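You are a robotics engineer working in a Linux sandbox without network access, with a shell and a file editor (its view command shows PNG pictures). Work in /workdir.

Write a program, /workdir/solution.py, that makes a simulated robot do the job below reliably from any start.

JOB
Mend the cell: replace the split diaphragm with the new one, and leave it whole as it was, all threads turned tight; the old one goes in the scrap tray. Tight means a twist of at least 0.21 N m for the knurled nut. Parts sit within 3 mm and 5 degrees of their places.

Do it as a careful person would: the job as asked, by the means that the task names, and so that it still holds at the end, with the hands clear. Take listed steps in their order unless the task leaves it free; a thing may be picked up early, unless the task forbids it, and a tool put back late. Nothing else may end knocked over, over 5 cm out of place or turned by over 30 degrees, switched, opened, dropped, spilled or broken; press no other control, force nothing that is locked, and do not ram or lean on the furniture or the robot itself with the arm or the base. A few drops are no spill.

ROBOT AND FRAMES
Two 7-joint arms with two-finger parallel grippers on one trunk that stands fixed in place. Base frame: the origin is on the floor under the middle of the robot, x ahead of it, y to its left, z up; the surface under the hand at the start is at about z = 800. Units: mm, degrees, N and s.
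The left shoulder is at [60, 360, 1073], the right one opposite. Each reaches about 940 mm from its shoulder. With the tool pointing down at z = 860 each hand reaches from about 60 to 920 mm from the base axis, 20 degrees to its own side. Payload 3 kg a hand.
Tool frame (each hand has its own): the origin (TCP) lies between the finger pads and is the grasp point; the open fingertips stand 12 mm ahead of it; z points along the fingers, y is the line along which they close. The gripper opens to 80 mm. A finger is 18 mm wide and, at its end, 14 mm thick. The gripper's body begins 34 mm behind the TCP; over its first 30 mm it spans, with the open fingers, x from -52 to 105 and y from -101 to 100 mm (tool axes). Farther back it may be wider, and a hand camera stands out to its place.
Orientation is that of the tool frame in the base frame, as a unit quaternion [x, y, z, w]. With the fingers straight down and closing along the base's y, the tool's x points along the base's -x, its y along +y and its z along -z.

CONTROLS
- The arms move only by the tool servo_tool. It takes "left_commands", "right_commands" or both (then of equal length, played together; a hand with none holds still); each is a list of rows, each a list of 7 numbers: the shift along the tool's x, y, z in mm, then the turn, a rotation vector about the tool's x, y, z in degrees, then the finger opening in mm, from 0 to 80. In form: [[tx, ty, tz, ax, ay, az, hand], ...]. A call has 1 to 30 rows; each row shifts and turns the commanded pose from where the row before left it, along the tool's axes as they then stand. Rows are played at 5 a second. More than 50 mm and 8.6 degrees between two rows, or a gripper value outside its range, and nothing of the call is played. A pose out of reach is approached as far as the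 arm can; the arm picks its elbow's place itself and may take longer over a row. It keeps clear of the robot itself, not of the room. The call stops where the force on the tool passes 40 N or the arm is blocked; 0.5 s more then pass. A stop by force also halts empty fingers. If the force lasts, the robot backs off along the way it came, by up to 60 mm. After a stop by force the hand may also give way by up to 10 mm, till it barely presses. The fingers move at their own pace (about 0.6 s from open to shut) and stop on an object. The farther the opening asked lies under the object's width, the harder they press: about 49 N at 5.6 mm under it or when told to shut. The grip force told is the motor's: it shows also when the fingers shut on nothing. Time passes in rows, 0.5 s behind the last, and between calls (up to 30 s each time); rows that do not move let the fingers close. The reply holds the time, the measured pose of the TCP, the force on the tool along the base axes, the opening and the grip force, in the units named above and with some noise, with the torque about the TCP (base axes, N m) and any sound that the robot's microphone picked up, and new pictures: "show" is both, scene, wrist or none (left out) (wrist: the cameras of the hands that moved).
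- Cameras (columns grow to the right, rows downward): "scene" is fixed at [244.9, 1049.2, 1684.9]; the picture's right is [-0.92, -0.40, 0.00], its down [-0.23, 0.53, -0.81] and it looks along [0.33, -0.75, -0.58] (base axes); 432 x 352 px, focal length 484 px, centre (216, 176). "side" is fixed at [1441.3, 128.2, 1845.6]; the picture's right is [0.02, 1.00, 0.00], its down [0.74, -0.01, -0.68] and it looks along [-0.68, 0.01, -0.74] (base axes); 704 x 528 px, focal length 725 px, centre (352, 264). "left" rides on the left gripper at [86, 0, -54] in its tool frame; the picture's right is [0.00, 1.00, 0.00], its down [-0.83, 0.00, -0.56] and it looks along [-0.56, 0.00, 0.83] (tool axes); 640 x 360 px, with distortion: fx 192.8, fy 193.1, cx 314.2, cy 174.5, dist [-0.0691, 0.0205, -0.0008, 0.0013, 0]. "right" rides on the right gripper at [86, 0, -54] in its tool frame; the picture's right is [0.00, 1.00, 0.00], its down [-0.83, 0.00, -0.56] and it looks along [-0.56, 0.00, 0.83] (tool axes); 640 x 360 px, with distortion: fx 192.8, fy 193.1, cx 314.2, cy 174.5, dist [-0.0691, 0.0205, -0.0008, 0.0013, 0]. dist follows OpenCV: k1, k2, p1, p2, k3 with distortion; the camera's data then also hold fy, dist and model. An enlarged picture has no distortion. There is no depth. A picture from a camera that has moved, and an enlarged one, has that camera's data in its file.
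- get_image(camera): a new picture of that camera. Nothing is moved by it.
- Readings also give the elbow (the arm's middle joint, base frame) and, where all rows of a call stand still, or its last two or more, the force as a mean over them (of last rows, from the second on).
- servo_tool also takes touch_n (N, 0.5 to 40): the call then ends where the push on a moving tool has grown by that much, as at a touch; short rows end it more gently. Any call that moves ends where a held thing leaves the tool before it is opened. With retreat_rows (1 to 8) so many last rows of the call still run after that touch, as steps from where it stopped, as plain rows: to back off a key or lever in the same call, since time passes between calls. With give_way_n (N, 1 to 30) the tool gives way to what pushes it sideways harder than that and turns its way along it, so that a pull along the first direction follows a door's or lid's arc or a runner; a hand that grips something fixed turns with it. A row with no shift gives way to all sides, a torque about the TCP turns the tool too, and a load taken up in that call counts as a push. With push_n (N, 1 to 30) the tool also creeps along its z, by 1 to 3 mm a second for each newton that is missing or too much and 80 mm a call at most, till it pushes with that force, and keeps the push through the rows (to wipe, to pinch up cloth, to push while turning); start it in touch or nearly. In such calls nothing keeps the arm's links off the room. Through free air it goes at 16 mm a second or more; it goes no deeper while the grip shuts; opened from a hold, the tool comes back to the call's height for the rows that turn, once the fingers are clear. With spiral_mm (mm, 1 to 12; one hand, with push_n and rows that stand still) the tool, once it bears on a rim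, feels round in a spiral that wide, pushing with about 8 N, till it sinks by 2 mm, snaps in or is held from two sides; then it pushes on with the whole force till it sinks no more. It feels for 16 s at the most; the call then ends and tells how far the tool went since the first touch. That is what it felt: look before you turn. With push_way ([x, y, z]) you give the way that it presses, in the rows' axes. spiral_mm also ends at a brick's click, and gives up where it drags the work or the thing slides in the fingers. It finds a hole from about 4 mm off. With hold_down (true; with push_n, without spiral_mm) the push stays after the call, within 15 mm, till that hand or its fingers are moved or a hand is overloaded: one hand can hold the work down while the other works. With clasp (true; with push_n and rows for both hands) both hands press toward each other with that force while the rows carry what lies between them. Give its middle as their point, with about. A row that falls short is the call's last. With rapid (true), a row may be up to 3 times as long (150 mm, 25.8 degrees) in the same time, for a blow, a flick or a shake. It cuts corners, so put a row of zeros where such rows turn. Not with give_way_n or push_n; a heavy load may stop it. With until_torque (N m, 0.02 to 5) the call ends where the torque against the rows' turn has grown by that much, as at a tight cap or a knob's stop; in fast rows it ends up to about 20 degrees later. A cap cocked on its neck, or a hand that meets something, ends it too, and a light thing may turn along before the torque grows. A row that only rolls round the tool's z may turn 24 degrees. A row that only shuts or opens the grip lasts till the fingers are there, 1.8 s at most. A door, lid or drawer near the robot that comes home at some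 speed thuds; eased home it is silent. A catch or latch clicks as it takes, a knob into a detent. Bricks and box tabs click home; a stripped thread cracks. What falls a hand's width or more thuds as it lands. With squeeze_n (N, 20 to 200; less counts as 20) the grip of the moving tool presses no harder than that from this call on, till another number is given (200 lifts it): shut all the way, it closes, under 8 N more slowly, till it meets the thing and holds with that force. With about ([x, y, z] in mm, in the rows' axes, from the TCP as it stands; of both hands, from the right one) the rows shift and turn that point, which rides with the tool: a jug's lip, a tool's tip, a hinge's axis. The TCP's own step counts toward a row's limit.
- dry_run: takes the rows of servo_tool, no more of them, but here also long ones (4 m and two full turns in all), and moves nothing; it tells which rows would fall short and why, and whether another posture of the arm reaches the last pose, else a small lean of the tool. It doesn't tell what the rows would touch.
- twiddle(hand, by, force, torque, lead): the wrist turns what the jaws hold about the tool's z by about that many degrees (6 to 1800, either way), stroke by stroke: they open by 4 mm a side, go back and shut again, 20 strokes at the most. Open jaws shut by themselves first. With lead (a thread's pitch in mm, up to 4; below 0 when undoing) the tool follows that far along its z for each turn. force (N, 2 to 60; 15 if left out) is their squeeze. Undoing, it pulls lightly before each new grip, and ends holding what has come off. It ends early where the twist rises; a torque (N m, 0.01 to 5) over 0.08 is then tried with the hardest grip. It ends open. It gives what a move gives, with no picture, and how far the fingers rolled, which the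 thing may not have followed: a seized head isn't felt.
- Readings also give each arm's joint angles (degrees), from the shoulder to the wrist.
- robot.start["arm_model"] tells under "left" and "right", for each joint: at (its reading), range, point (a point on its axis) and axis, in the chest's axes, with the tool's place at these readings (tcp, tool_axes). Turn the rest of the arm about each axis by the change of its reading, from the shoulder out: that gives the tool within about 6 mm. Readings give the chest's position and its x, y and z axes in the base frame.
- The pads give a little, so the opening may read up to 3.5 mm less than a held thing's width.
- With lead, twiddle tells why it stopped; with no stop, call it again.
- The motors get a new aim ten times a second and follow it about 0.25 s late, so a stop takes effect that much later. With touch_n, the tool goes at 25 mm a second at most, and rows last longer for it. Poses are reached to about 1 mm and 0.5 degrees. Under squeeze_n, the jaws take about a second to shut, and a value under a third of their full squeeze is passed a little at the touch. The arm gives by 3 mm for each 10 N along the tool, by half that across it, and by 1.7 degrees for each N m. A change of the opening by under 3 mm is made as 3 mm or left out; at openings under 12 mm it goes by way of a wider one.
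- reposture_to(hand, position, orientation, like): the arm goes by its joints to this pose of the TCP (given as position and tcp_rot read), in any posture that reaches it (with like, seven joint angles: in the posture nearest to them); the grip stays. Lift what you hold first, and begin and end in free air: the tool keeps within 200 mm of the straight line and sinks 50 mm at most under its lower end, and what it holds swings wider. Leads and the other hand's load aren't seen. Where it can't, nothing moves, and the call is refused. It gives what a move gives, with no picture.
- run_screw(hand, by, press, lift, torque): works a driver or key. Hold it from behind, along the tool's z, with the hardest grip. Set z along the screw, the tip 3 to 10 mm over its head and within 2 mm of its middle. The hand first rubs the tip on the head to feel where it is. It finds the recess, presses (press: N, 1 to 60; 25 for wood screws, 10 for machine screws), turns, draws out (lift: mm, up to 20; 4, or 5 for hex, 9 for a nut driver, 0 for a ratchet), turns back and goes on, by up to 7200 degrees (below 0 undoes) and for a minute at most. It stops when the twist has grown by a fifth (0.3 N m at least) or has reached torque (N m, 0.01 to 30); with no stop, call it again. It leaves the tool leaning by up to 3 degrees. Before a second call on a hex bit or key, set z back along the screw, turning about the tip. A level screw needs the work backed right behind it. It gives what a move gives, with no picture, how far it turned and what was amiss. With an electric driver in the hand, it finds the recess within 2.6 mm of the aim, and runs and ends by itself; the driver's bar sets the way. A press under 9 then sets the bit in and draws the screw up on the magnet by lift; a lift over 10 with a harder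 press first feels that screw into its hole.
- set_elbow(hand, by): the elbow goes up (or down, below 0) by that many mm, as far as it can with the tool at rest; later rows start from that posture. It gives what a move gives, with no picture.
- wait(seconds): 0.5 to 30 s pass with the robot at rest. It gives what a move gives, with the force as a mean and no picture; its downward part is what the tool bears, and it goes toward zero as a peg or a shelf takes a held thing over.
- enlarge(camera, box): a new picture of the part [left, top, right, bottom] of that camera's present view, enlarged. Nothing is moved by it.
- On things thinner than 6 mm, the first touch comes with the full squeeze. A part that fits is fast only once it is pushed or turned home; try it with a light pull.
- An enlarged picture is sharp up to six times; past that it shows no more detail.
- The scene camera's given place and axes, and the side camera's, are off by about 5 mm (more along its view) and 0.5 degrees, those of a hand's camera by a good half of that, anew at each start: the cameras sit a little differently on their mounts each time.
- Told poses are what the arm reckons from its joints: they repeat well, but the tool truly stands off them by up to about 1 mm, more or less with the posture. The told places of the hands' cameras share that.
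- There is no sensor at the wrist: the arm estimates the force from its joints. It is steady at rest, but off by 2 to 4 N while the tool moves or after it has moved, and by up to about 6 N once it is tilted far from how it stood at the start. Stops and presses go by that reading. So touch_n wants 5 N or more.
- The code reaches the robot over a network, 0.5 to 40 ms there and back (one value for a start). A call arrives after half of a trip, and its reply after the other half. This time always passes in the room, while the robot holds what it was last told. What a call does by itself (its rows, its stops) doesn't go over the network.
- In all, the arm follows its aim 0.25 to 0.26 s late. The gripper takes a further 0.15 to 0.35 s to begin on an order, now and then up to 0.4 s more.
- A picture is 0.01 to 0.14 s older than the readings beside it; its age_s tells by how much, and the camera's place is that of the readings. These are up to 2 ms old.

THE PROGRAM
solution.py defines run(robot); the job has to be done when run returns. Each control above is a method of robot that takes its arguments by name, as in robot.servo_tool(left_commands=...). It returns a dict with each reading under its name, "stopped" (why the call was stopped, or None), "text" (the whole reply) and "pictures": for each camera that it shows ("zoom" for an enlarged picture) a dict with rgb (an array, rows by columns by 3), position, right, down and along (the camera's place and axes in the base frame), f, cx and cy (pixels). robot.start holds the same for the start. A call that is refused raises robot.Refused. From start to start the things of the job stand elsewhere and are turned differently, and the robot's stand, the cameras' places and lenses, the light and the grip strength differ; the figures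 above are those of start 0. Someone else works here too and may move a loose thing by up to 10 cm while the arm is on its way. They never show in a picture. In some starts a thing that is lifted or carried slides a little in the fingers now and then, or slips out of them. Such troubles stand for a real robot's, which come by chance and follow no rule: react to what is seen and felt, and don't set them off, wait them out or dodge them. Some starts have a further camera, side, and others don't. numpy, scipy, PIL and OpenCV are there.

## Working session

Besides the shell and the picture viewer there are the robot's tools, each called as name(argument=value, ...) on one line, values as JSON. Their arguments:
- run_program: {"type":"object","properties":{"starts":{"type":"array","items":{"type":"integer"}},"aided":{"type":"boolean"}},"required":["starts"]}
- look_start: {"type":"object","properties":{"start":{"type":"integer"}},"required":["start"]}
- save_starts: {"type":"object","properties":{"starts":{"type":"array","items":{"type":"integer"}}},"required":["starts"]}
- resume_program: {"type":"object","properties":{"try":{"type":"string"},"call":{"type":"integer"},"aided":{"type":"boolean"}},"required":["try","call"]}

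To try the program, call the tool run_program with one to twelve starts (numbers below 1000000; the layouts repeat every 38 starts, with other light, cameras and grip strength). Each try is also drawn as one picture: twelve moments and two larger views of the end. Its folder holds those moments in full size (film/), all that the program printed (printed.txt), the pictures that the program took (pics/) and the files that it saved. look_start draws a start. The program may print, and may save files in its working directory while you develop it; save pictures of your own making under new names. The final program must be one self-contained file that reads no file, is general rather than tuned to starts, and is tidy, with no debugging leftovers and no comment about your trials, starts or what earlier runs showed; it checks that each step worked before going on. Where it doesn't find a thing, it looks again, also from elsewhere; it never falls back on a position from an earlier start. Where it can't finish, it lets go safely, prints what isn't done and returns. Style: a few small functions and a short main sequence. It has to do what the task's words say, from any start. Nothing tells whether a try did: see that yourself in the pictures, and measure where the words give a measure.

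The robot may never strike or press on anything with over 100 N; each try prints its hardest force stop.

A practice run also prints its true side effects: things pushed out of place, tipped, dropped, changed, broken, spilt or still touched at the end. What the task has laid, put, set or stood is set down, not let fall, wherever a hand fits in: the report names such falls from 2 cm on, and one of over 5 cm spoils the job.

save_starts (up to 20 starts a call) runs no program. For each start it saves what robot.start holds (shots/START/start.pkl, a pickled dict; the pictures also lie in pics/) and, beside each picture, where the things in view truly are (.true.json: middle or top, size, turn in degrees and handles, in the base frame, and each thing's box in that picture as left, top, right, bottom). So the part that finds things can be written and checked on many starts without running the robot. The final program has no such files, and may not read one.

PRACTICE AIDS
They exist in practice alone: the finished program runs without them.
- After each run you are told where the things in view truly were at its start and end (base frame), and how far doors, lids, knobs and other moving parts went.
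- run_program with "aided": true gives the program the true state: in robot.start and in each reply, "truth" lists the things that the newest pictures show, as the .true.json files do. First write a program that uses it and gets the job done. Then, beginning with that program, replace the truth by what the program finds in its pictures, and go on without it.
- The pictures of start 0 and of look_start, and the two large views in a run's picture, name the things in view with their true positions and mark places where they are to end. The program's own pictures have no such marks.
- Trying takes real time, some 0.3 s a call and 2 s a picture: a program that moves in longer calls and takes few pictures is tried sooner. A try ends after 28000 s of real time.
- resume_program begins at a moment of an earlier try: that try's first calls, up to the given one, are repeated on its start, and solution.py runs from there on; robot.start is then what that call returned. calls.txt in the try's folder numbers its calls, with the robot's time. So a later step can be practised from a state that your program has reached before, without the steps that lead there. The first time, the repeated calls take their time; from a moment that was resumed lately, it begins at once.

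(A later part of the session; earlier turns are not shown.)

```bash
cd /workdir && cat src/a_base.py src/b_vision.py
```

```text
"""Mends the bursting cell: opens it, scraps the split diaphragm, fits the new one and screws it up tight.

Units are mm, degrees and N. A pose is (x, y, z, roll, pitch, yaw) of a frame whose z points up: a part's frame
lies in the middle of its top, a hand's frame at the TCP, with the hand's camera on its -x side.
"""
from contextlib import suppress
from dataclasses import dataclass, replace
from functools import cached_property, partial
from itertools import product
from operator import itemgetter

import cv2
import numpy as np
from scipy.optimize import least_squares
from scipy.spatial.transform import Rotation

TABLE, PLATE, BODY, BOSS, STUD_TIP = 800, 808, 845, 855, 877.5
DIAPHRAGM_SEAT, FLANGE_SEAT, NUT_SEAT, NUT_LOOSE = 858, 879, 886, 894
TRAY_FLOOR, TRAY_RIM, TRAY_SIZE = 803, 830, (110, 130)
LEAFLET_WIDTH, LEAFLET_HEIGHT, LEAFLET_DEPTH = 420, 265, 147
TABLE_FRONT, TABLE_BACK, TABLE_SIDE = 420, 260, 460   # how far the free table reaches from the cell
STUD_CIRCLE, PITCH, THREAD = 54, 1.25, 2200
RELAY = 500, 0   # a place on the table that both hands reach
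OVERHEAD, HOVER, FINGERTIP = 1100, 35, 12
TIGHT, TIGHT_ENOUGH = 0.3, 0.5   # N m, with a margin for the noise of the readings
TRIES = 7
SLIGHT_LEANS = (0, 6, -6, 12, -12)
LEANS = SLIGHT_LEANS + (20, -20, -30, -40)
PITCHES = -20, 48   # how far a hand near the table can lean towards its camera and away from it
FIRST = itemgetter(0)
DOWN = Rotation.from_euler('y', 180, degrees=True)

# Colours as bounds on redness, yellowness and brightness, in logarithms against the table's grey.
ORANGE = (0.03, 0.18, -1.5), (0.5, 1.2, 1.0)
RED = (0.28, -0.25, -1.8), (3.0, 0.22, 1.0)
BRASS = (-1.0, 0.08, -1.8), (0.0, 2.0, 1.5)
BROWN = (0.06, 0.08, -2.0), (0.4, 0.7, 1.0)
BLACK = (-0.2, -0.25, -3.0), (0.12, 0.2, -0.25)
STEEL = (-0.15, -0.2, -2.0), (0.15, 0.15, 1.5)


class Setback(Exception):
    """A step went wrong in a way that another try may mend."""


@dataclass(eq=False)
class Part:
    name: str
    walls: tuple         # round walls: radius and depth under the top at their upper and at their lower end
    width: float         # between the fingers
    height: float
    radius: float        # of the room that it takes up
    colour: tuple
    ears: bool = False   # it has three ears with holes for the studs
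    soft: bool = False   # it turns oval between the fingers
    pose: np.ndarray = None
    lost: bool = False

    @property
    def rims(self):
        return [radius for radius, depth, _, _ in self.walls if depth == 0]


def make_nut():
    walls = (4.25, 0, 4.25, 19), (4.25, 19, 5.25, 20), (13.6, 0, 13.8, 12), (9, 12, 8.7, 20)
    return Part('nut', walls, 27.5, 20, 14, BRASS)


def make_flange():
    return Part('flange', ((17.3, 0, 17.3, 21), (23.5, 0, 24, 13)), 48, 21, 68, STEEL, ears=True)


def make_diaphragm(name, colour):
    return Part(name, ((26.2, 0, 27, 11), (24, 11, 24, 11)), 54, 11, 27, colour, soft=True)


# Geometry

def attitude(pose):
    return Rotation.from_euler('xyz', pose[..., 3:], degrees=True)


def placed(points, pose):
    """Points given in the frame of a pose, in the base frame."""
    return points @ attitude(pose).as_matrix().T + pose[:3]


def relative(pose, frame):
    """A pose as it stands in the frame of another."""
    back = attitude(frame).inv()
    return np.r_[back.apply(pose[:3] - frame[:3]), (back * attitude(pose)).as_euler('xyz', degrees=True)]


def absolute(pose, frame):
    """A pose given in the frame of another, in the base frame."""
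    return relative(pose, relative(np.zeros(6), frame))


def level_pose(point, height, yaw=0):
    return np.array([point[0], point[1], height, 0, 0, yaw], float)


def raised(pose, by):
    return pose + [0, 0, by, 0, 0, 0]


def wrap(angle, period=360):
    return (angle + period / 2) % period - period / 2


def heading(angle):
    angle = np.radians(angle)
    return np.stack([np.cos(angle), np.sin(angle), np.zeros_like(angle)], -1)


def apart(first, second):
    return np.linalg.norm(first[..., :2] - second[..., :2], axis=-1)


def three_around(pose):
    return pose[:3] + STUD_CIRCLE * heading(pose[5] + np.array([0, 120, 240]))


def ring(radius, centre=(0, 0, 0), middle=0, span=360):
    """Points of a level arc, each paired with a close neighbour that gives the arc's direction there."""
    count = int(np.sqrt(radius) * span / 25)
    angles = middle + span * ((np.arange(count) + 0.5) / count - 0.5)
    return np.asarray(centre) + radius * heading(angles[:, None] + [0, 0.1])


def round_edges(part):
    """The edges of a part's walls, in its frame."""
    corners = np.unique(np.reshape(part.walls, (-1, 2)), axis=0)
    return np.vstack([ring(radius, (0, 0, -depth)) for radius, depth in corners])


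def ear_edges(part):
    edges = [np.empty((0, 2, 3))]
    for angle in (0, 120, 240) if part.ears else ():
        ear = STUD_CIRCLE * heading(angle) - [0, 0, 13]
        edges += [ring(4.7, ear), ring(13.6, ear, angle, 200)]
    return np.vstack(edges)


def body(part, pose):
    """Points on a part that has this pose."""
    disc = [ring(radius, (0, 0, -13)) for radius in (29, 35) if part.ears]
    return placed(np.vstack([round_edges(part), ear_edges(part), *disc])[:, 0], pose)


def lowest(part, pose):
    return body(part, pose)[:, 2].min()


def blocked(part, points, eye):
    """Which points, in a part's frame, have some of the part between them and the eye."""
    rays = np.linspace(points, points + (eye - points) * part.width / np.linalg.norm(eye), 25)[1:]
    walls, radius, depth = np.array(part.walls), np.hypot(rays[..., :1], rays[..., 1:2]), -rays[..., 2:]
    walls_around = (radius < walls[:, ::2].min(1)) & (depth > walls[:, 1]) & (depth <= walls[:, 3])
    return (walls_around.sum(2) % 2).any(0)


def outline(part, pose, eye):
    """The edges and flanks of a part's walls, in its frame, that show clearly to an eye when it has this pose."""
    eye, edges = (eye - pose[:3]) @ attitude(pose).as_matrix(), round_edges(part)
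    hidden = [blocked(part, edges[:, 0], eye + [0, 0, sway * np.linalg.norm(eye)]) for sway in (-0.15, 0.15)]
    lines = [edges[~np.any(hidden, 0)]]
    for upper_radius, top, radius, bottom in part.walls:
        shares = np.linspace(0.15, 0.85, (bottom - top) // 2)[:, None, None] + [[0], [0.01]]
        for side in (1, -1) if np.hypot(*eye[:2]) > 1.1 * radius else ():
            angle = np.degrees(np.arctan2(eye[1], eye[0]) + side * np.arccos(radius / np.hypot(*eye[:2])))
            flank = (upper_radius + shares * (radius - upper_radius)) * heading(angle) - (top + shares * (bottom - top)) * [0, 0, 1]
            lines.append(flank[~blocked(part, flank[:, 0], eye)])
    lines = np.vstack(lines)
    sharp = ~blocked(part, lines[:, 0], -eye) | (np.hypot(*lines[:, 0, :2].T) < 0.9 * part.radius)
    return lines[sharp] if part.soft and sharp.sum() > 20 else lines


def middle_of(part, pose):
    return placed(np.array([0, 0, -part.height / 2]), pose)


def tipped(part, middle, tilt, yaw):
    """The pose of a part about this middle whose top is tipped towards its -x side."""
    pose = np.r_[middle[:3], 0, -tilt, yaw]
    return np.r_[2 * pose[:3] - middle_of(part, pose), pose[3:]]


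def overturned(part, yaw=0):
    """The pose, in a part's own frame, of the part turned upside down."""
    return np.array([0, 0, -part.height, 180, 0, yaw], float)


def tilt_of(pose):
    """The tilt of a part, and the yaw at which `tipped` gives it."""
    x, y, z = attitude(pose).as_matrix()[:, 2]
    return np.degrees([np.arctan2(np.hypot(x, y), z), np.arctan2(-y, -x)])


def sheet(corner, along, across, step):
    """A grid of points over a parallelogram."""
    first, second = (np.linspace(0, np.array(side), int(np.linalg.norm(side) / step) + 2) for side in (along, across))
    return (corner + first[:, None] + second).reshape(-1, 3)


def border(length, width):
    """Points along the edge of a level rectangle about the origin."""
    corners = np.array([[1, 1, 0], [-1, 1, 0], [-1, -1, 0], [1, -1, 0], [1, 1, 0]]) * [length / 2, width / 2, 0]
    return np.linspace(corners[:-1], corners[1:], 24).reshape(-1, 3)


def fixtures():
    """Points on the cell and on the bounds of its table, about the floor under the cell."""
    rings = [ring(radius, (0, 0, top)) for radius, top in ((67, BODY), (23, BOSS))]
    for stud in three_around(np.zeros(6)):
        rings += [ring(9, stud + [0, 0, FLANGE_SEAT - 21]), ring(4, stud + [0, 0, STUD_TIP])]
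    fitting = sheet([-8, -102, 833], [16, 0, 0], [0, 35, 0], 8)
    bounds = [sheet([70, side * (TABLE_SIDE + 45), TABLE], [330, 0, 0], [0, 0, 450], 25) for side in (1, -1)]
    return np.vstack([np.vstack(rings)[:, 0], fitting, border(170, 178) + [0, 0, PLATE], *bounds])


def nominal_grip(lean, depth=9):
    """Pose of the hand in a part's frame when the fingertips reach `depth` down its sides."""
    sine, cosine = np.sin(np.radians(lean)), np.cos(np.radians(lean))
    return np.array([-FINGERTIP * sine, 0, FINGERTIP * cosine + 9 * abs(sine) - depth, 0, -lean, 0])


def tumbled_grip(part, yaw, pitch):
    """For a hand turned thus: its grip on a tumbled part, its pitch to set that down, and how awkward it all is."""
    x, y, z = attitude(np.r_[0, 0, 0, 0, pitch, yaw]).inv().apply(attitude(part.pose).as_matrix()[:, 2])
    offset = np.array([0, 0, max(3.5, 10.5 * abs(z))]) - 6 * np.array([x, y, z])
    grip = absolute(np.r_[offset, 0, 0, 0], np.r_[0, 0, 0, 0, pitch, 0])
    end = np.clip(-np.arctan2(x, z), *np.radians(PITCHES))
    left_to_topple = 0 if part.soft and z < -0.98 else np.arccos(np.clip(z * np.cos(end) - x * np.sin(end), -1, 1))
    awkwardness = np.inf if part.soft and abs(y) > 0.7 else left_to_topple + np.arccos(min(abs(z), 1))
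    return grip, *np.degrees([end, awkwardness])


def turns(part, top):
    """The yaws that a part may have at `top`; None for any."""
    return top[5] + np.arange(-360, 361, 360) if part.ears else None


def hand_poses(top, grip, yaws):
    """Poses of a hand that has this grip on a level part at `top`, with the part turned to each of the yaws."""
    yaws = np.asarray(yaws, float)
    poses = np.tile(grip, (len(yaws), 1))
    poses[:, :3] = top[:3] + grip[0] * heading(yaws) + grip[1] * heading(yaws + 90) + [0, 0, grip[2]]
    poses[:, 5] += yaws
    return poses


def clearance(poses, points, gap, load=None):
    """For each pose, the distance (40 at most) from the points to the hand, opened by `gap`, and to its load."""
    boxes = [[(-9, gap / 2, -FINGERTIP), (9, gap / 2 + 14, 6)],
             [(-10, gap / 2, 6), (10, gap / 2 + 21, 17)],
             [(-11, gap / 2, 17), (11, gap / 2 + 26, 34)],
             [(-32, 0, 34), (32, 104, 100)],
             [(30, 0, 50), (52, 20, 90)],
             [(-117, 0, 43), (-30, 24, 100)],
             [(-60, 0, 100), (60, 60, 320)]]
    if load:
        boxes.append([(-load.radius, 0, -load.height - 6), (load.radius, load.radius, 0)])
    low, high = np.array(boxes, float).transpose(1, 0, 2)[:, :, None]
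    result = []
    for pose, axes in zip(poses, attitude(poses).as_matrix()):
        local = (points - pose[:3]) @ axes
        local = local[np.abs(local[:, :2]).max(1) < 160]
        local[:, 1] = np.abs(local[:, 1])
        result.append(np.linalg.norm(np.maximum(np.maximum(low - local, local - high), 0), axis=2).min(initial=40))
    return np.array(result)


# Vision

class View:
    """A picture of a hand's camera. `mount` corrects the told camera pose: three turns and three shifts."""

    def __init__(self, picture, mount, grey=None):
        self.picture, self.mount, self.grey = picture, mount, grey
        self.axes = np.array([picture['right'], picture['down'], picture['along']], float)
        self.eye = picture['position'] + mount[3:] @ self.axes

    @cached_property
    def rgb(self):
        return np.asarray(self.picture['rgb'], np.float32)

    @cached_property
    def smooth(self):
        return cv2.GaussianBlur(self.rgb, (0, 0), 1)

    def project(self, points, mount=None):
        lens, mount = self.picture, self.mount if mount is None else mount
        local = (points - lens['position']) @ self.axes.T - mount[3:]
        local = local @ Rotation.from_rotvec(mount[:3], degrees=True).as_matrix()
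        x, y = np.moveaxis(np.clip(local[..., :2] / np.maximum(local[..., 2:], 1e-3), -3, 3), -1, 0)
        if 'dist' in lens:
            k1, k2, p1, p2, k3 = lens['dist']
            r2 = x * x + y * y
            k = 1 + r2 * (k1 + r2 * (k2 + r2 * k3))
            x, y = x * k + 2 * p1 * x * y + p2 * (r2 + 2 * x * x), y * k + p1 * (r2 + 2 * y * y) + 2 * p2 * x * y
        return np.stack([lens['f'] * x + lens['cx'], lens.get('fy', lens['f']) * y + lens['cy']], -1) - 0.5

    def cast(self, points, height):
        """Where the lines of sight through the points meet a level plane."""
        return self.eye + (points - self.eye) * (height - self.eye[2]) / (points[..., 2:] - self.eye[2])

    def misses(self, points, place):
        """By how much the lines of sight through the points miss a place."""
        rays = points - self.eye
        return np.linalg.norm(np.cross(rays, place[:3] - self.eye), axis=-1) / np.linalg.norm(rays, axis=-1)

    def sample(self, points):
        """The colours seen at a grid of points; NaN outside the picture."""
        return pixels_at(self.rgb, self.project(points))

    def shows(self, colour, points):
        red, green, blue = np.moveaxis(np.log(self.sample(points) + 8) - np.log(self.grey + 8), -1, 0)
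        tint = np.stack([red - green - (green - blue) / 2, green - blue, (red + green + blue) / 3], -1)
        return ((tint > colour[0]) & (tint < colour[1])).all(-1).astype(np.float32)

    def normals(self, edges, mount=None):
        """The pixels of an outline, and its normals there."""
        pixels, neighbours = np.moveaxis(self.project(edges, mount), 1, 0)
        normals = (neighbours - pixels)[:, ::-1] * [1, -1]
        return pixels, normals / (np.linalg.norm(normals, axis=1, keepdims=True) + 1e-12)

    def agreement(self, edges):
        """For each point of an outline: 1 where the picture has an edge along it, -1 where one runs across it."""
        pixels, normals = self.normals(edges)
        ways = np.stack([normals, normals[:, ::-1] * [1, -1]])
        ahead, behind = (np.log(pixels_at(self.smooth, pixels + sign * ways) + 20) for sign in (1, -1))
        along, across = np.nan_to_num(((ahead - behind) ** 2).sum(2))
        return (along - across) / (along + across + 0.004)

    def nearest_edges(self, edges, reach, mount):
        """For each point of an outline: the edge in the picture within `reach` mm, its normal and a weight."""
        pixels, normals = self.normals(edges, mount)
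        span = max(2, reach * self.picture['f'] / np.linalg.norm(edges[:, 0] - self.eye, axis=1).mean())
        steps = np.arange(-int(2 * span) - 2, int(2 * span) + 3) / 2
        across = pixels_at(self.smooth, pixels[:, None] + steps[:, None] * normals[:, None], cv2.INTER_CUBIC)
        slope = np.linalg.norm(across[:, 2:] - across[:, :-2], axis=2) / (20 + across.mean((1, 2)))[:, None]
        slope = np.nan_to_num(slope)
        before, here, after = slope[:, :-2], slope[:, 1:-1], slope[:, 2:]
        merit = (here >= before) * (here > after) * here * np.exp(-(steps[2:-2] / span) ** 2)
        best = np.arange(len(edges)), merit.argmax(1)
        offsets = (steps[2:-2] + 0.25 * (before - after) / np.minimum(before - 2 * here + after, -1e-9))[best]
        found = merit[best] > 0.02
        return pixels + np.where(found, offsets, 0)[:, None] * normals, normals, found * np.minimum(1, here[best] / 0.15)


def pixels_at(image, places, interpolation=cv2.INTER_LINEAR):
    return cv2.remap(image, places.astype(np.float32), None, interpolation, borderValue=(np.nan,) * 3)


def grid(centre, half, step):
    """A level square of points; its rows run along x and its columns along y."""
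    offsets = step * np.arange(-int(half / step), int(half / step) + 1)
    return centre[:3] + np.stack(np.meshgrid(offsets, offsets, [0.0], indexing='ij'), -1)[:, :, 0]


def edge_field(view, points):
    """The edges on a grid as complex numbers: their angle is twice that of the slope, their size up to 1."""
    along_x, along_y = np.gradient(cv2.GaussianBlur(np.log(view.sample(points) + 20), (0, 0), 1), axis=(0, 1))
    field = np.nan_to_num(((along_x + 1j * along_y) ** 2).sum(2))
    return field / (np.abs(field) + 0.002)


def correlate(field, kernel):
    return cv2.filter2D(field.real, -1, kernel.real) + cv2.filter2D(field.imag, -1, kernel.imag)


def rim_score(view, points, radii):
    """How well round edges of these radii fit about each point of a grid, from -1 to 1."""
    step = np.linalg.norm(points[1, 0] - points[0, 0])
    offsets = grid(np.zeros(3), max(radii) / step + 4, 1) @ [1, 1j, 0]
    bands = [np.exp(-(np.abs(offsets) - radius / step) ** 2) for radius in radii]
    kernel = np.mean([band / band.sum() for band in bands], 0) * np.exp(2j * np.angle(offsets))
    return correlate(edge_field(view, points), kernel)


def outline_score(view, points, edges, middle):
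    """How well an outline fits when its middle is slid to each point of a grid."""
    edges = (view.cast(edges, middle[2]) - middle) / (points[1, 0, 0] - points[0, 0, 0])
    cells = np.round(edges[:, 0, :2]).astype(int)
    size = np.abs(cells).max(initial=0) + 2
    kernel = np.zeros((2 * size + 1,) * 2, complex)
    np.add.at(kernel, tuple(cells.T + size), -np.exp(2j * np.angle((edges[:, 1] - edges[:, 0]) @ [1, 1j, 0])))
    return cv2.GaussianBlur(correlate(edge_field(view, points), kernel / np.sqrt(len(cells) + 1)), (0, 0), 0.8)


def match(views, part, guess, half, oval):
    """Slides a part about a guess, with two views also up and down: the best score within `half`, and its pose."""
    middle, step = middle_of(part, guess), part.width / 48
    points, results = grid(middle, half + 0.7 * part.width, step), []
    outside = apart(points, middle) > half
    scores = [outline_score(view, points, placed(outline(part, guess, view.eye) * [1, oval, 1], guess), middle)
              for view in views]
    for rise in np.outer(np.arange(-6, 7, 1.5) if len(views) > 1 else 0, [0, 0, 1]):
        shifts = [np.round((middle - view.cast(middle + rise, middle[2]))[:2] / step).astype(int) for view in views]
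        total = np.where(outside, -np.inf, sum(np.roll(score, shift, (0, 1)) for score, shift in zip(scores, shifts)))
        results.append((total.max(), guess + np.r_[points.reshape(-1, 3)[total.argmax()] + rise - middle, 0, 0, 0]))
    return max(results, key=FIRST)


def band_mean(mask, points, inner, outer):
    """The mean of a mask between two radii about each point of a grid."""
    step = points[1, 0, 0] - points[0, 0, 0]
    distance = np.linalg.norm(grid(np.zeros(3), outer, step), axis=2)
    band = ((distance >= inner) & (distance <= outer)).astype(np.float32)
    return cv2.filter2D(mask, -1, band / band.sum())


def peaks(points, score, count, spacing):
    """The points of a grid with the highest scores, at least `spacing` from each other."""
    score, found = score.copy(), []
    for _ in range(count):
        found.append(points[np.unravel_index(score.argmax(), score.shape)])
        score[apart(points, found[-1]) < spacing] = -np.inf
    return found


def best_triangle(points, score, yaws):
    """The pose at which three peaks of the score stand around it as the studs do, and their mean score."""
    step = points[1, 0, 0] - points[0, 0, 0]
    score = cv2.dilate(score, np.ones((2 * int(2.5 / step) + 1,) * 2))
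    totals = []
    for yaw in yaws:
        shifts = np.round(three_around(level_pose((0, 0), 0, yaw))[:, :2] / step).astype(int)
        totals.append(np.mean([np.roll(score, -shift, (0, 1)) for shift in shifts], 0))
    turn, row, column = np.unravel_index(np.argmax(totals), np.shape(totals))
    return level_pose(points[row, column], points[0, 0, 2], yaws[turn]), totals[turn][row, column]


def fit(views, model, guess, leeway, reaches=(1, 0.6, 0.4, 0.4)):
    """Draws a model onto the edges in the views; gives its values and the share of its outline that was found.

    model(values) gives its outline for each view and the camera's mount; `leeway` is how far each value may be off.
    """
    values, stiffness = np.array(guess, float), 1 / np.square(leeway)
    for reach in reaches:
        outlines, mount = model(values)
        matches = [view.nearest_edges(edges, reach, mount) for view, edges in zip(views, outlines)]
        targets, normals, strength = (np.concatenate(column) for column in zip(*matches))

        def misses(trial):
            outlines, mount = model(trial)
            pixels = np.concatenate([view.project(edges[:, 0], mount) for view, edges in zip(views, outlines)])
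            return ((pixels - targets) * normals).sum(1)

        miss, change = misses(values), np.zeros(len(values))
        slopes = np.stack([(misses(values + 0.01 * unit) - miss) / 0.01 for unit in np.eye(len(values))], 1)
        for scale in np.maximum(0.5, 2 * reach * 0.8 ** np.arange(12)):
            weighted = slopes.T * strength / (1 + ((miss + slopes @ change) / scale) ** 2) ** 2
            change = np.linalg.solve(weighted @ slopes + np.diag(stiffness),
                                     -weighted @ miss - (values - guess) * stiffness)
        values += change
    return values, np.mean((np.abs(miss + slopes @ change) < 1) & (strength > 0))


def turn_ears(view, pose, near):
    """The flange's pose turned onto its three holes: of the three ways that look alike, the one closest to `near`."""
    turns = near - pose[5] + np.arange(-60, 60, 1.5)
    poses = (attitude(pose) * Rotation.from_euler('z', turns[:, None], degrees=True)).as_euler('xyz', degrees=True)
    points = placed(grid(np.array([0, 0, -13]), 75, 0.5), pose)
    score = cv2.dilate(rim_score(view, points, (4.7, 13.6)), np.ones((5, 5)))
    holes = np.round(STUD_CIRCLE * heading(turns[:, None] + [0, 120, 240]) / 0.5).astype(int) + len(points) // 2
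    return np.r_[pose[:3], poses[score[holes[..., 0], holes[..., 1]].sum(1).argmax()]]


def refine(views, part, pose, tilt, oval):
    """Fits a part's outline to the views, coarsely and then finely; gives the pose and each point's agreement."""
    def model(values):
        return [placed(edges, values) for edges in outlines], views[0].mount

    for reaches in ((part.width / 20, 1.2, 0.7), (0.8, 0.6, 0.4, 0.4)):
        outlines = [np.vstack([outline(part, pose, view.eye) * [1, oval, 1], ear_edges(part)]) for view in views]
        pose, _ = fit(views, model, pose, (3, 3, 3, tilt, tilt, 3 if part.ears else 0.01), reaches)
    return pose, np.concatenate([view.agreement(edges) for view, edges in zip(views, model(pose)[0])])


def sight(views, part, guesses, half, tilt=1, oval=1, least=0.42):
    """The pose of a part that lies within `half` of one of the guesses, or None if the views don't show it there."""
    def judged(pose):
        pose, agreement = refine(views, part, turn_ears(views[0], pose, guesses[0][5]) if part.ears else pose, tilt, oval)
        agreement *= lowest(part, pose) > TABLE - 3
        return agreement.sum() / np.sqrt(len(agreement)), agreement.mean(), pose

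    matches = sorted((match(views, part, guess, half, oval) for guess in guesses),
                     key=lambda result: (lowest(part, result[1]) < TABLE - part.radius / 4, -result[0]))
    results = [judged(pose) for _, pose in matches[:32]]
    if len(views) > 1 and part.soft:
        results.append(judged(absolute(overturned(part), max(results, key=FIRST)[2])))
    for jolt in np.random.default_rng(0).normal(0, (1.5, 1.5, 1.5, 4, 4, 0), (32 * (len(views) - 1), 6)):
        results.append(judged(max(results, key=FIRST)[2] + jolt))
    _, share, pose = max(results, key=FIRST)
    return pose if share > least else None


def tumbled(part, place):
    """Guesses at all the ways in which a part may lie about a place."""
    tilts = (0, 12, 25, 40, 56, 72, 90, 108, 126, 144, 162, 180)[:4 if part.ears else None]
    return [tipped(part, raised(place, height), tilt, place[5] + yaw) for height in (-4, 8, 20) for tilt in tilts
            for yaw in np.arange(0, 360, 360 / int(1 + 28 * np.sin(np.radians(tilt))))]


def likely_places(view, part, centre, allowed):
    """Up to three places, on the table or on the cell, that look most like the part in a wide view."""
    found = []
    for height in (TABLE, BODY + 10):
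        points = grid(level_pose(centre, height + part.height), 480, 1.5)
        colour, radius = view.shows(part.colour, points), part.width / 2
        patch = band_mean(colour, points, 0, radius) - band_mean(colour, points, radius + 8, radius + 16) / 2
        score = (0.2 + np.maximum(rim_score(view, points, part.rims), 0)) * patch * (patch > 0.15) * allowed(view, points)
        found += [(score[apart(points, top) < 1].max(), top) for top in peaks(points, score, 3, 30)]
    found.sort(key=lambda result: -result[0])
    return [level_pose(top, top[2] - part.height / 2, centre[5]) for score, top in found[:3] if score > 0]


def sight_nuts(view, near):
    """The pose of the cell by its three nuts, their tops and how well they show."""
    points = grid(level_pose(near, NUT_SEAT), 110, 0.5)
    score = rim_score(view, points, make_nut().rims)
    cell, merit = best_triangle(points, score, near[5] + np.arange(-60, 60, 3))
    tops = [peaks(points, np.where(apart(points, top) < 8, score, -1), 1, 1)[0] for top in three_around(cell)]
    return cell, np.array(tops), merit


def sight_cell(view, centre):
    """The rough pose of the cell: of the orange patches as large as its plate, the one that shows three nuts."""
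    points = grid(level_pose(centre, PLATE), 450, 3)
    orange = view.shows(ORANGE, points)
    score = band_mean(orange, points, 60, 95) - band_mean(orange, points, 125, 150)
    cell, _, merit = max((sight_nuts(view, level_pose(point, NUT_SEAT)) for point in peaks(points, score, 5, 100)),
                         key=lambda result: result[2])
    return cell if merit > 0.45 else None


def calibrate(views, cell, cell_leeway):
    """The camera's mount and the cell's pose that together explain the nuts in all views."""
    guess, leeway = np.r_[np.zeros(6), cell[[0, 1, 5]]], np.r_[[0.5] * 3, [4] * 3, [cell_leeway] * 3]
    seen = np.array([view.project(sight_nuts(view, cell)[1]) for view in views])
    rims = np.vstack([ring(radius) for radius in make_nut().rims])

    def tops(values):
        return three_around(level_pose(values[6:], NUT_SEAT, values[8]))

    def misses(values):
        pixels = np.array([view.project(tops(values), values[:6]) for view in views])
        return np.r_[(pixels - seen).ravel(), (values - guess) / leeway]

    def model(values):
        return [np.vstack([rims + top for top in tops(values)])] * len(views), values[:6]

    values, share = fit(views, model, least_squares(misses, guess, loss='soft_l1').x, leeway)
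    if share < 0.5:
        raise Setback('the nuts do not show clearly')
    return values[:6], level_pose(values[6:], NUT_SEAT, values[8])


def sight_tray(view, centre):
    """The pose of the scrap tray's rim: the red patch of its size that shows at both its rim's and its foot's height."""
    points = grid(level_pose(centre, TRAY_RIM), 550, 2)
    red = view.shows(RED, points) * view.shows(RED, points - [0, 0, TRAY_RIM - TABLE - 2])
    red = cv2.morphologyEx(red.astype(np.uint8), cv2.MORPH_CLOSE, np.ones((5, 5)))
    for contour in cv2.findContours(red, cv2.RETR_EXTERNAL, cv2.CHAIN_APPROX_NONE)[0]:
        middle, sides, yaw = cv2.minAreaRect(points[contour[:, 0, 1], contour[:, 0, 0], :2].astype(np.float32))
        if np.abs(np.sort(sides) - TRAY_SIZE).max() < 14:
            return level_pose(middle, TRAY_RIM, yaw + 90 * (sides[0] > sides[1]))
    return None


def sight_leaflet(view, cell):
    """The pose of the middle of the leaflet's lower edge, which shows as a long dark line behind the cell."""
    back, sideways = np.arange(80, 320, 2.0), np.arange(-450, 451, 3.0)
    results = []
    for yaw in np.arange(-35, 36):
        points = level_pose(cell, TABLE + 1)[:3] + back[:, None, None] * heading(yaw) + sideways[:, None] * heading(yaw + 90)
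        light = np.log(view.sample(points).mean(2) + 8)
        line = np.clip(np.nan_to_num(np.minimum(light[:-8], light[8:]) - light[4:-4]), 0, 0.3)
        score = cv2.blur(line, (LEAFLET_WIDTH // 3, 1), borderType=cv2.BORDER_CONSTANT)
        results.append((score.max(), level_pose(peaks(points[4:-4], score, 1, 1)[0], TABLE, yaw)))
    return max(results, key=FIRST)[1]
```

```bash
cd /workdir && cat src/c_arm.py
```

```text
# The arms

class Arm:
    """One arm with its gripper and camera. `aim` is the pose that it was last told to take."""

    def __init__(self, robot, side):
        start, picture = robot.start, robot.start['pictures'][side]
        self.robot, self.side, self.reading = robot, side, start
        self.sense = 1 if side == 'left' else -1   # the arms mirror each other
        self.shoulder = start['chest position'] + np.dot(start['arm_model'][side]['point'][0], start['chest axes'])
        self.home = level_pose(self.shoulder * [1, 1.4, 1] + [320, 0, 0], OVERHEAD + 30)
        self.level = 0.0   # how much higher the arm reads the cell than the heights above have it
        self.aim, self.gap = self.pose(), 80.0
        self.load, self.grip = None, np.zeros(6)   # what it holds, and its pose in that part's frame
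        self.mount, self.grey = np.zeros(6), np.median(picture['rgb'][:150, 160:480], (0, 1))
        axes = attitude(self.aim).as_matrix()
        self.camera = View({**picture, 'position': (picture['position'] - self.aim[:3]) @ axes,
                            **{name: picture[name] @ axes for name in ('right', 'down', 'along')}}, self.mount)

    def read(self, name):
        return self.reading[f'{self.side}_{name}']

    def twist(self):
        return self.read('ft_torque')[2]

    def pose(self):
        position = np.array(self.read('position')) - [0, 0, self.level]
        roll, pitch, yaw = (Rotation.from_quat(self.read('tcp_rot')) * DOWN.inv()).as_euler('xyz', degrees=True)
        unwound = self.bearing(position) + self.sense * self.read('joint angles')[6]
        return np.r_[position, roll, pitch, unwound + wrap(yaw - unwound)]

    def bearing(self, point):
        return np.degrees(np.arctan2(point[1] - self.shoulder[1], point[0] - self.shoulder[0]))

    def yaws(self, point):
        """The yaws that the wrist allows over a point."""
        return self.bearing(point) + np.sort(self.sense * np.arange(-186, 91, 6))

    def overreach(self, poses):
        """How far each pose lies outside the arm's reach: too far out, or too close to the shoulder or the other arm."""
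        x, y, z = np.einsum('ni,nij->jn', self.shoulder - poses[:, :3], attitude(poses).as_matrix())
        wrist = np.hypot(np.hypot(x, y) - 88, z - 207)
        other = np.linalg.norm(poses[:, :3] + [0, 0, 100] - self.home[:3] * [1, -1, 1], axis=1)
        return np.max([wrist - 711, 235 - wrist, 340 - other], 0)

    def within_reach(self, pose, obstacles=np.empty((0, 3))):
        """The pose, shifted on its line to the shoulder as far as need be to lie in reach and clear."""
        shifts = np.array(sorted(range(-500, 300, 4), key=abs))
        poses = pose + shifts[:, None] * np.r_[heading(self.bearing(pose)), 0, 0, 0]
        return next((near for near in poses[self.overreach(poses) < 0] if clearance(near[None], obstacles, 80) > 25), self.home)

    def play(self, rows, **options):
        self.reading = self.robot.servo_tool(**{f'{self.side}_commands': np.asarray(rows, float).tolist()}, **options)

    def follow(self, path, **options):
        """Goes through the poses of a path; False if the touch asked for in the options ended it early."""
        poses = np.vstack([self.aim, path])
        tool = attitude(poses) * DOWN
        rows = np.c_[tool[:-1].inv().apply(np.diff(poses[:, :3], axis=0)),
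                     (tool[:-1].inv() * tool[1:]).as_rotvec(degrees=True), np.full(len(path), self.gap)]
        rapid = np.any((np.linalg.norm(rows[:, 3:6], axis=1) > 8.5) & (np.abs(rows[:, [0, 1, 3, 4]]).max(1) > 1e-6))
        self.aim = poses[-1]
        for first in range(0, len(rows), 30):
            self.play(rows[first:first + 30], rapid=bool(rapid), **options)
            if self.reading['stopped']:
                line = np.linspace(poses[:-1], poses[1:], 50).reshape(-1, 6)
                self.aim = line[np.linalg.norm(line - self.pose(), axis=1).argmin()]
                break
        self.check_load()
        if self.reading['stopped'] and not options:
            raise Setback(f'the {self.side} arm was stopped on its way')
        if np.linalg.norm(self.pose()[:3] - self.aim[:3]) > 15 and not self.reading['stopped']:
            self.aim = self.pose()
            raise Setback(f'the {self.side} arm fell short')
        return not self.reading['stopped']

    def move(self, *corners, step=40, **options):
        """Goes in straight lines through the corners, with a short halt at each."""
        path = [self.aim]
        for corner in corners:
            change = np.abs(corner - path[-1])
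            count = int(max(np.linalg.norm(change[:3]) / step, change[3:5].sum() / 5, change[5] / 18)) + 1
            path += [*np.linspace(path[-1], corner, count + 1)[1:], corner]
        return self.follow(path[1:], **options)

    def swing(self, top, grip, yaw, step=24, hop=0):
        """Turns about the upright through `top`, till the hand has this grip on a part that lies there at `yaw`."""
        begin = self.aim[5] - grip[5]
        path = hand_poses(top, grip, np.linspace(begin, yaw, int(abs(yaw - begin) / step) + 2))
        path[:, 2] = np.linspace(self.aim[2], path[-1, 2], len(path))
        self.follow([*raised(path, hop), path[-1]] if hop else path[1:])
        if not self.load:
            self.aim = (self.aim + self.pose()) / 2

    def lower(self, pose, entry=0):
        """Comes down gently to `entry` over a pose, trimming its aim as it goes; False if it touched on the way."""
        for height in (entry + 12, entry + 4, entry):
            if not self.move(raised(pose, height), step=5, touch_n=8):
                return False
            if height > entry:
                self.aim[:3] = self.pose()[:3]
        return True

    def press(self, pose, force):
        """Goes down to a pose and beyond, till it pushes with `force`; gives how far over the pose it then is."""
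        self.move(raised(pose, -4 - 0.3 * force), step=2, touch_n=force)
        return self.pose()[2] - pose[2]

    def touch_down(self, pose):
        """Goes down to a light touch that is expected at a pose; gives how far over the pose that came."""
        return self.press(pose, 6) if self.move(raised(pose, 8), step=5, touch_n=6) else self.pose()[2] - pose[2]

    def untwist(self):
        """Lifts an elbow that has swung out, and unwinds a shoulder that has gone round towards its stops."""
        if abs(self.read('joint angles')[2]) > 20:
            self.reading = self.robot.set_elbow(hand=self.side, by=300)
        self.aim = self.pose()
        if np.abs(self.read('joint angles')[1:3]).max() > 90:
            self.move(self.within_reach(raised(self.aim, OVERHEAD - self.aim[2])))
            with suppress(self.robot.Refused):
                self.reading = self.robot.reposture_to(
                    hand=self.side, position=(self.shoulder + [500, -60 * self.sense, 60]).tolist(),
                    orientation=DOWN.as_quat().tolist(), like=[0, -10, 0, 120, 0, 70, 0])
            self.aim = self.pose()

    def set_fingers(self, gap, **options):
        self.gap = gap
        self.play([[0, 0, 0, 0, 0, 0, gap]], **options)

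    def feels(self, part):
        """Whether the part is between the fingers."""
        return self.read('gripper_force') > (1.2 if part.soft else 8) and self.read('opening') < part.width + 4

    def take(self, part, squeeze=45):
        self.set_fingers(part.width - 9, squeeze_n=squeeze)
        if not self.feels(part):
            part.lost = True
            self.set_fingers(part.width + 14)
            raise Setback(f'the fingers missed the {part.name}')
        self.load = part

    def release(self):
        part, self.load = self.load, None
        self.set_fingers(part.width + 9)

    def check_load(self):
        if self.load and not self.feels(self.load):
            part, self.load = self.load, None
            part.pose, part.lost = level_pose(self.pose(), TABLE + part.height, self.aim[5] - self.grip[5]), True
            raise Setback(f'the {part.name} slipped out of the fingers')

    def look(self, near=None, radius=0):
        """The view of the hand's camera: all of it, or enlarged to what lies within `radius` of a pose."""
        if near is None:
            picture = self.robot.get_image(camera=self.side)['pictures'][self.side]
        else:
            hand = self.pose()
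            points = np.vstack([ring(radius, near[:3] - [0, 0, depth])[:, 0] for depth in (-5, 25)])
            pixels = self.camera.project((points - hand[:3]) @ attitude(hand).as_matrix(), self.mount)
            size = np.array(self.camera.picture['rgb'].shape[1::-1])
            half = size / 2 * np.clip((np.ptp(pixels, axis=0) / size).max(), 1 / 6, 0.8)
            middle = np.clip((pixels.min(0) + pixels.max(0)) / 2, half, size - half)
            box = [int(edge) for edge in (*(middle - half), *(middle + half))]
            picture = self.robot.enlarge(camera=self.side, box=box)['pictures']['zoom']
        return View({**picture, 'position': picture['position'] - np.array([0, 0, self.level])}, self.mount, self.grey)
```

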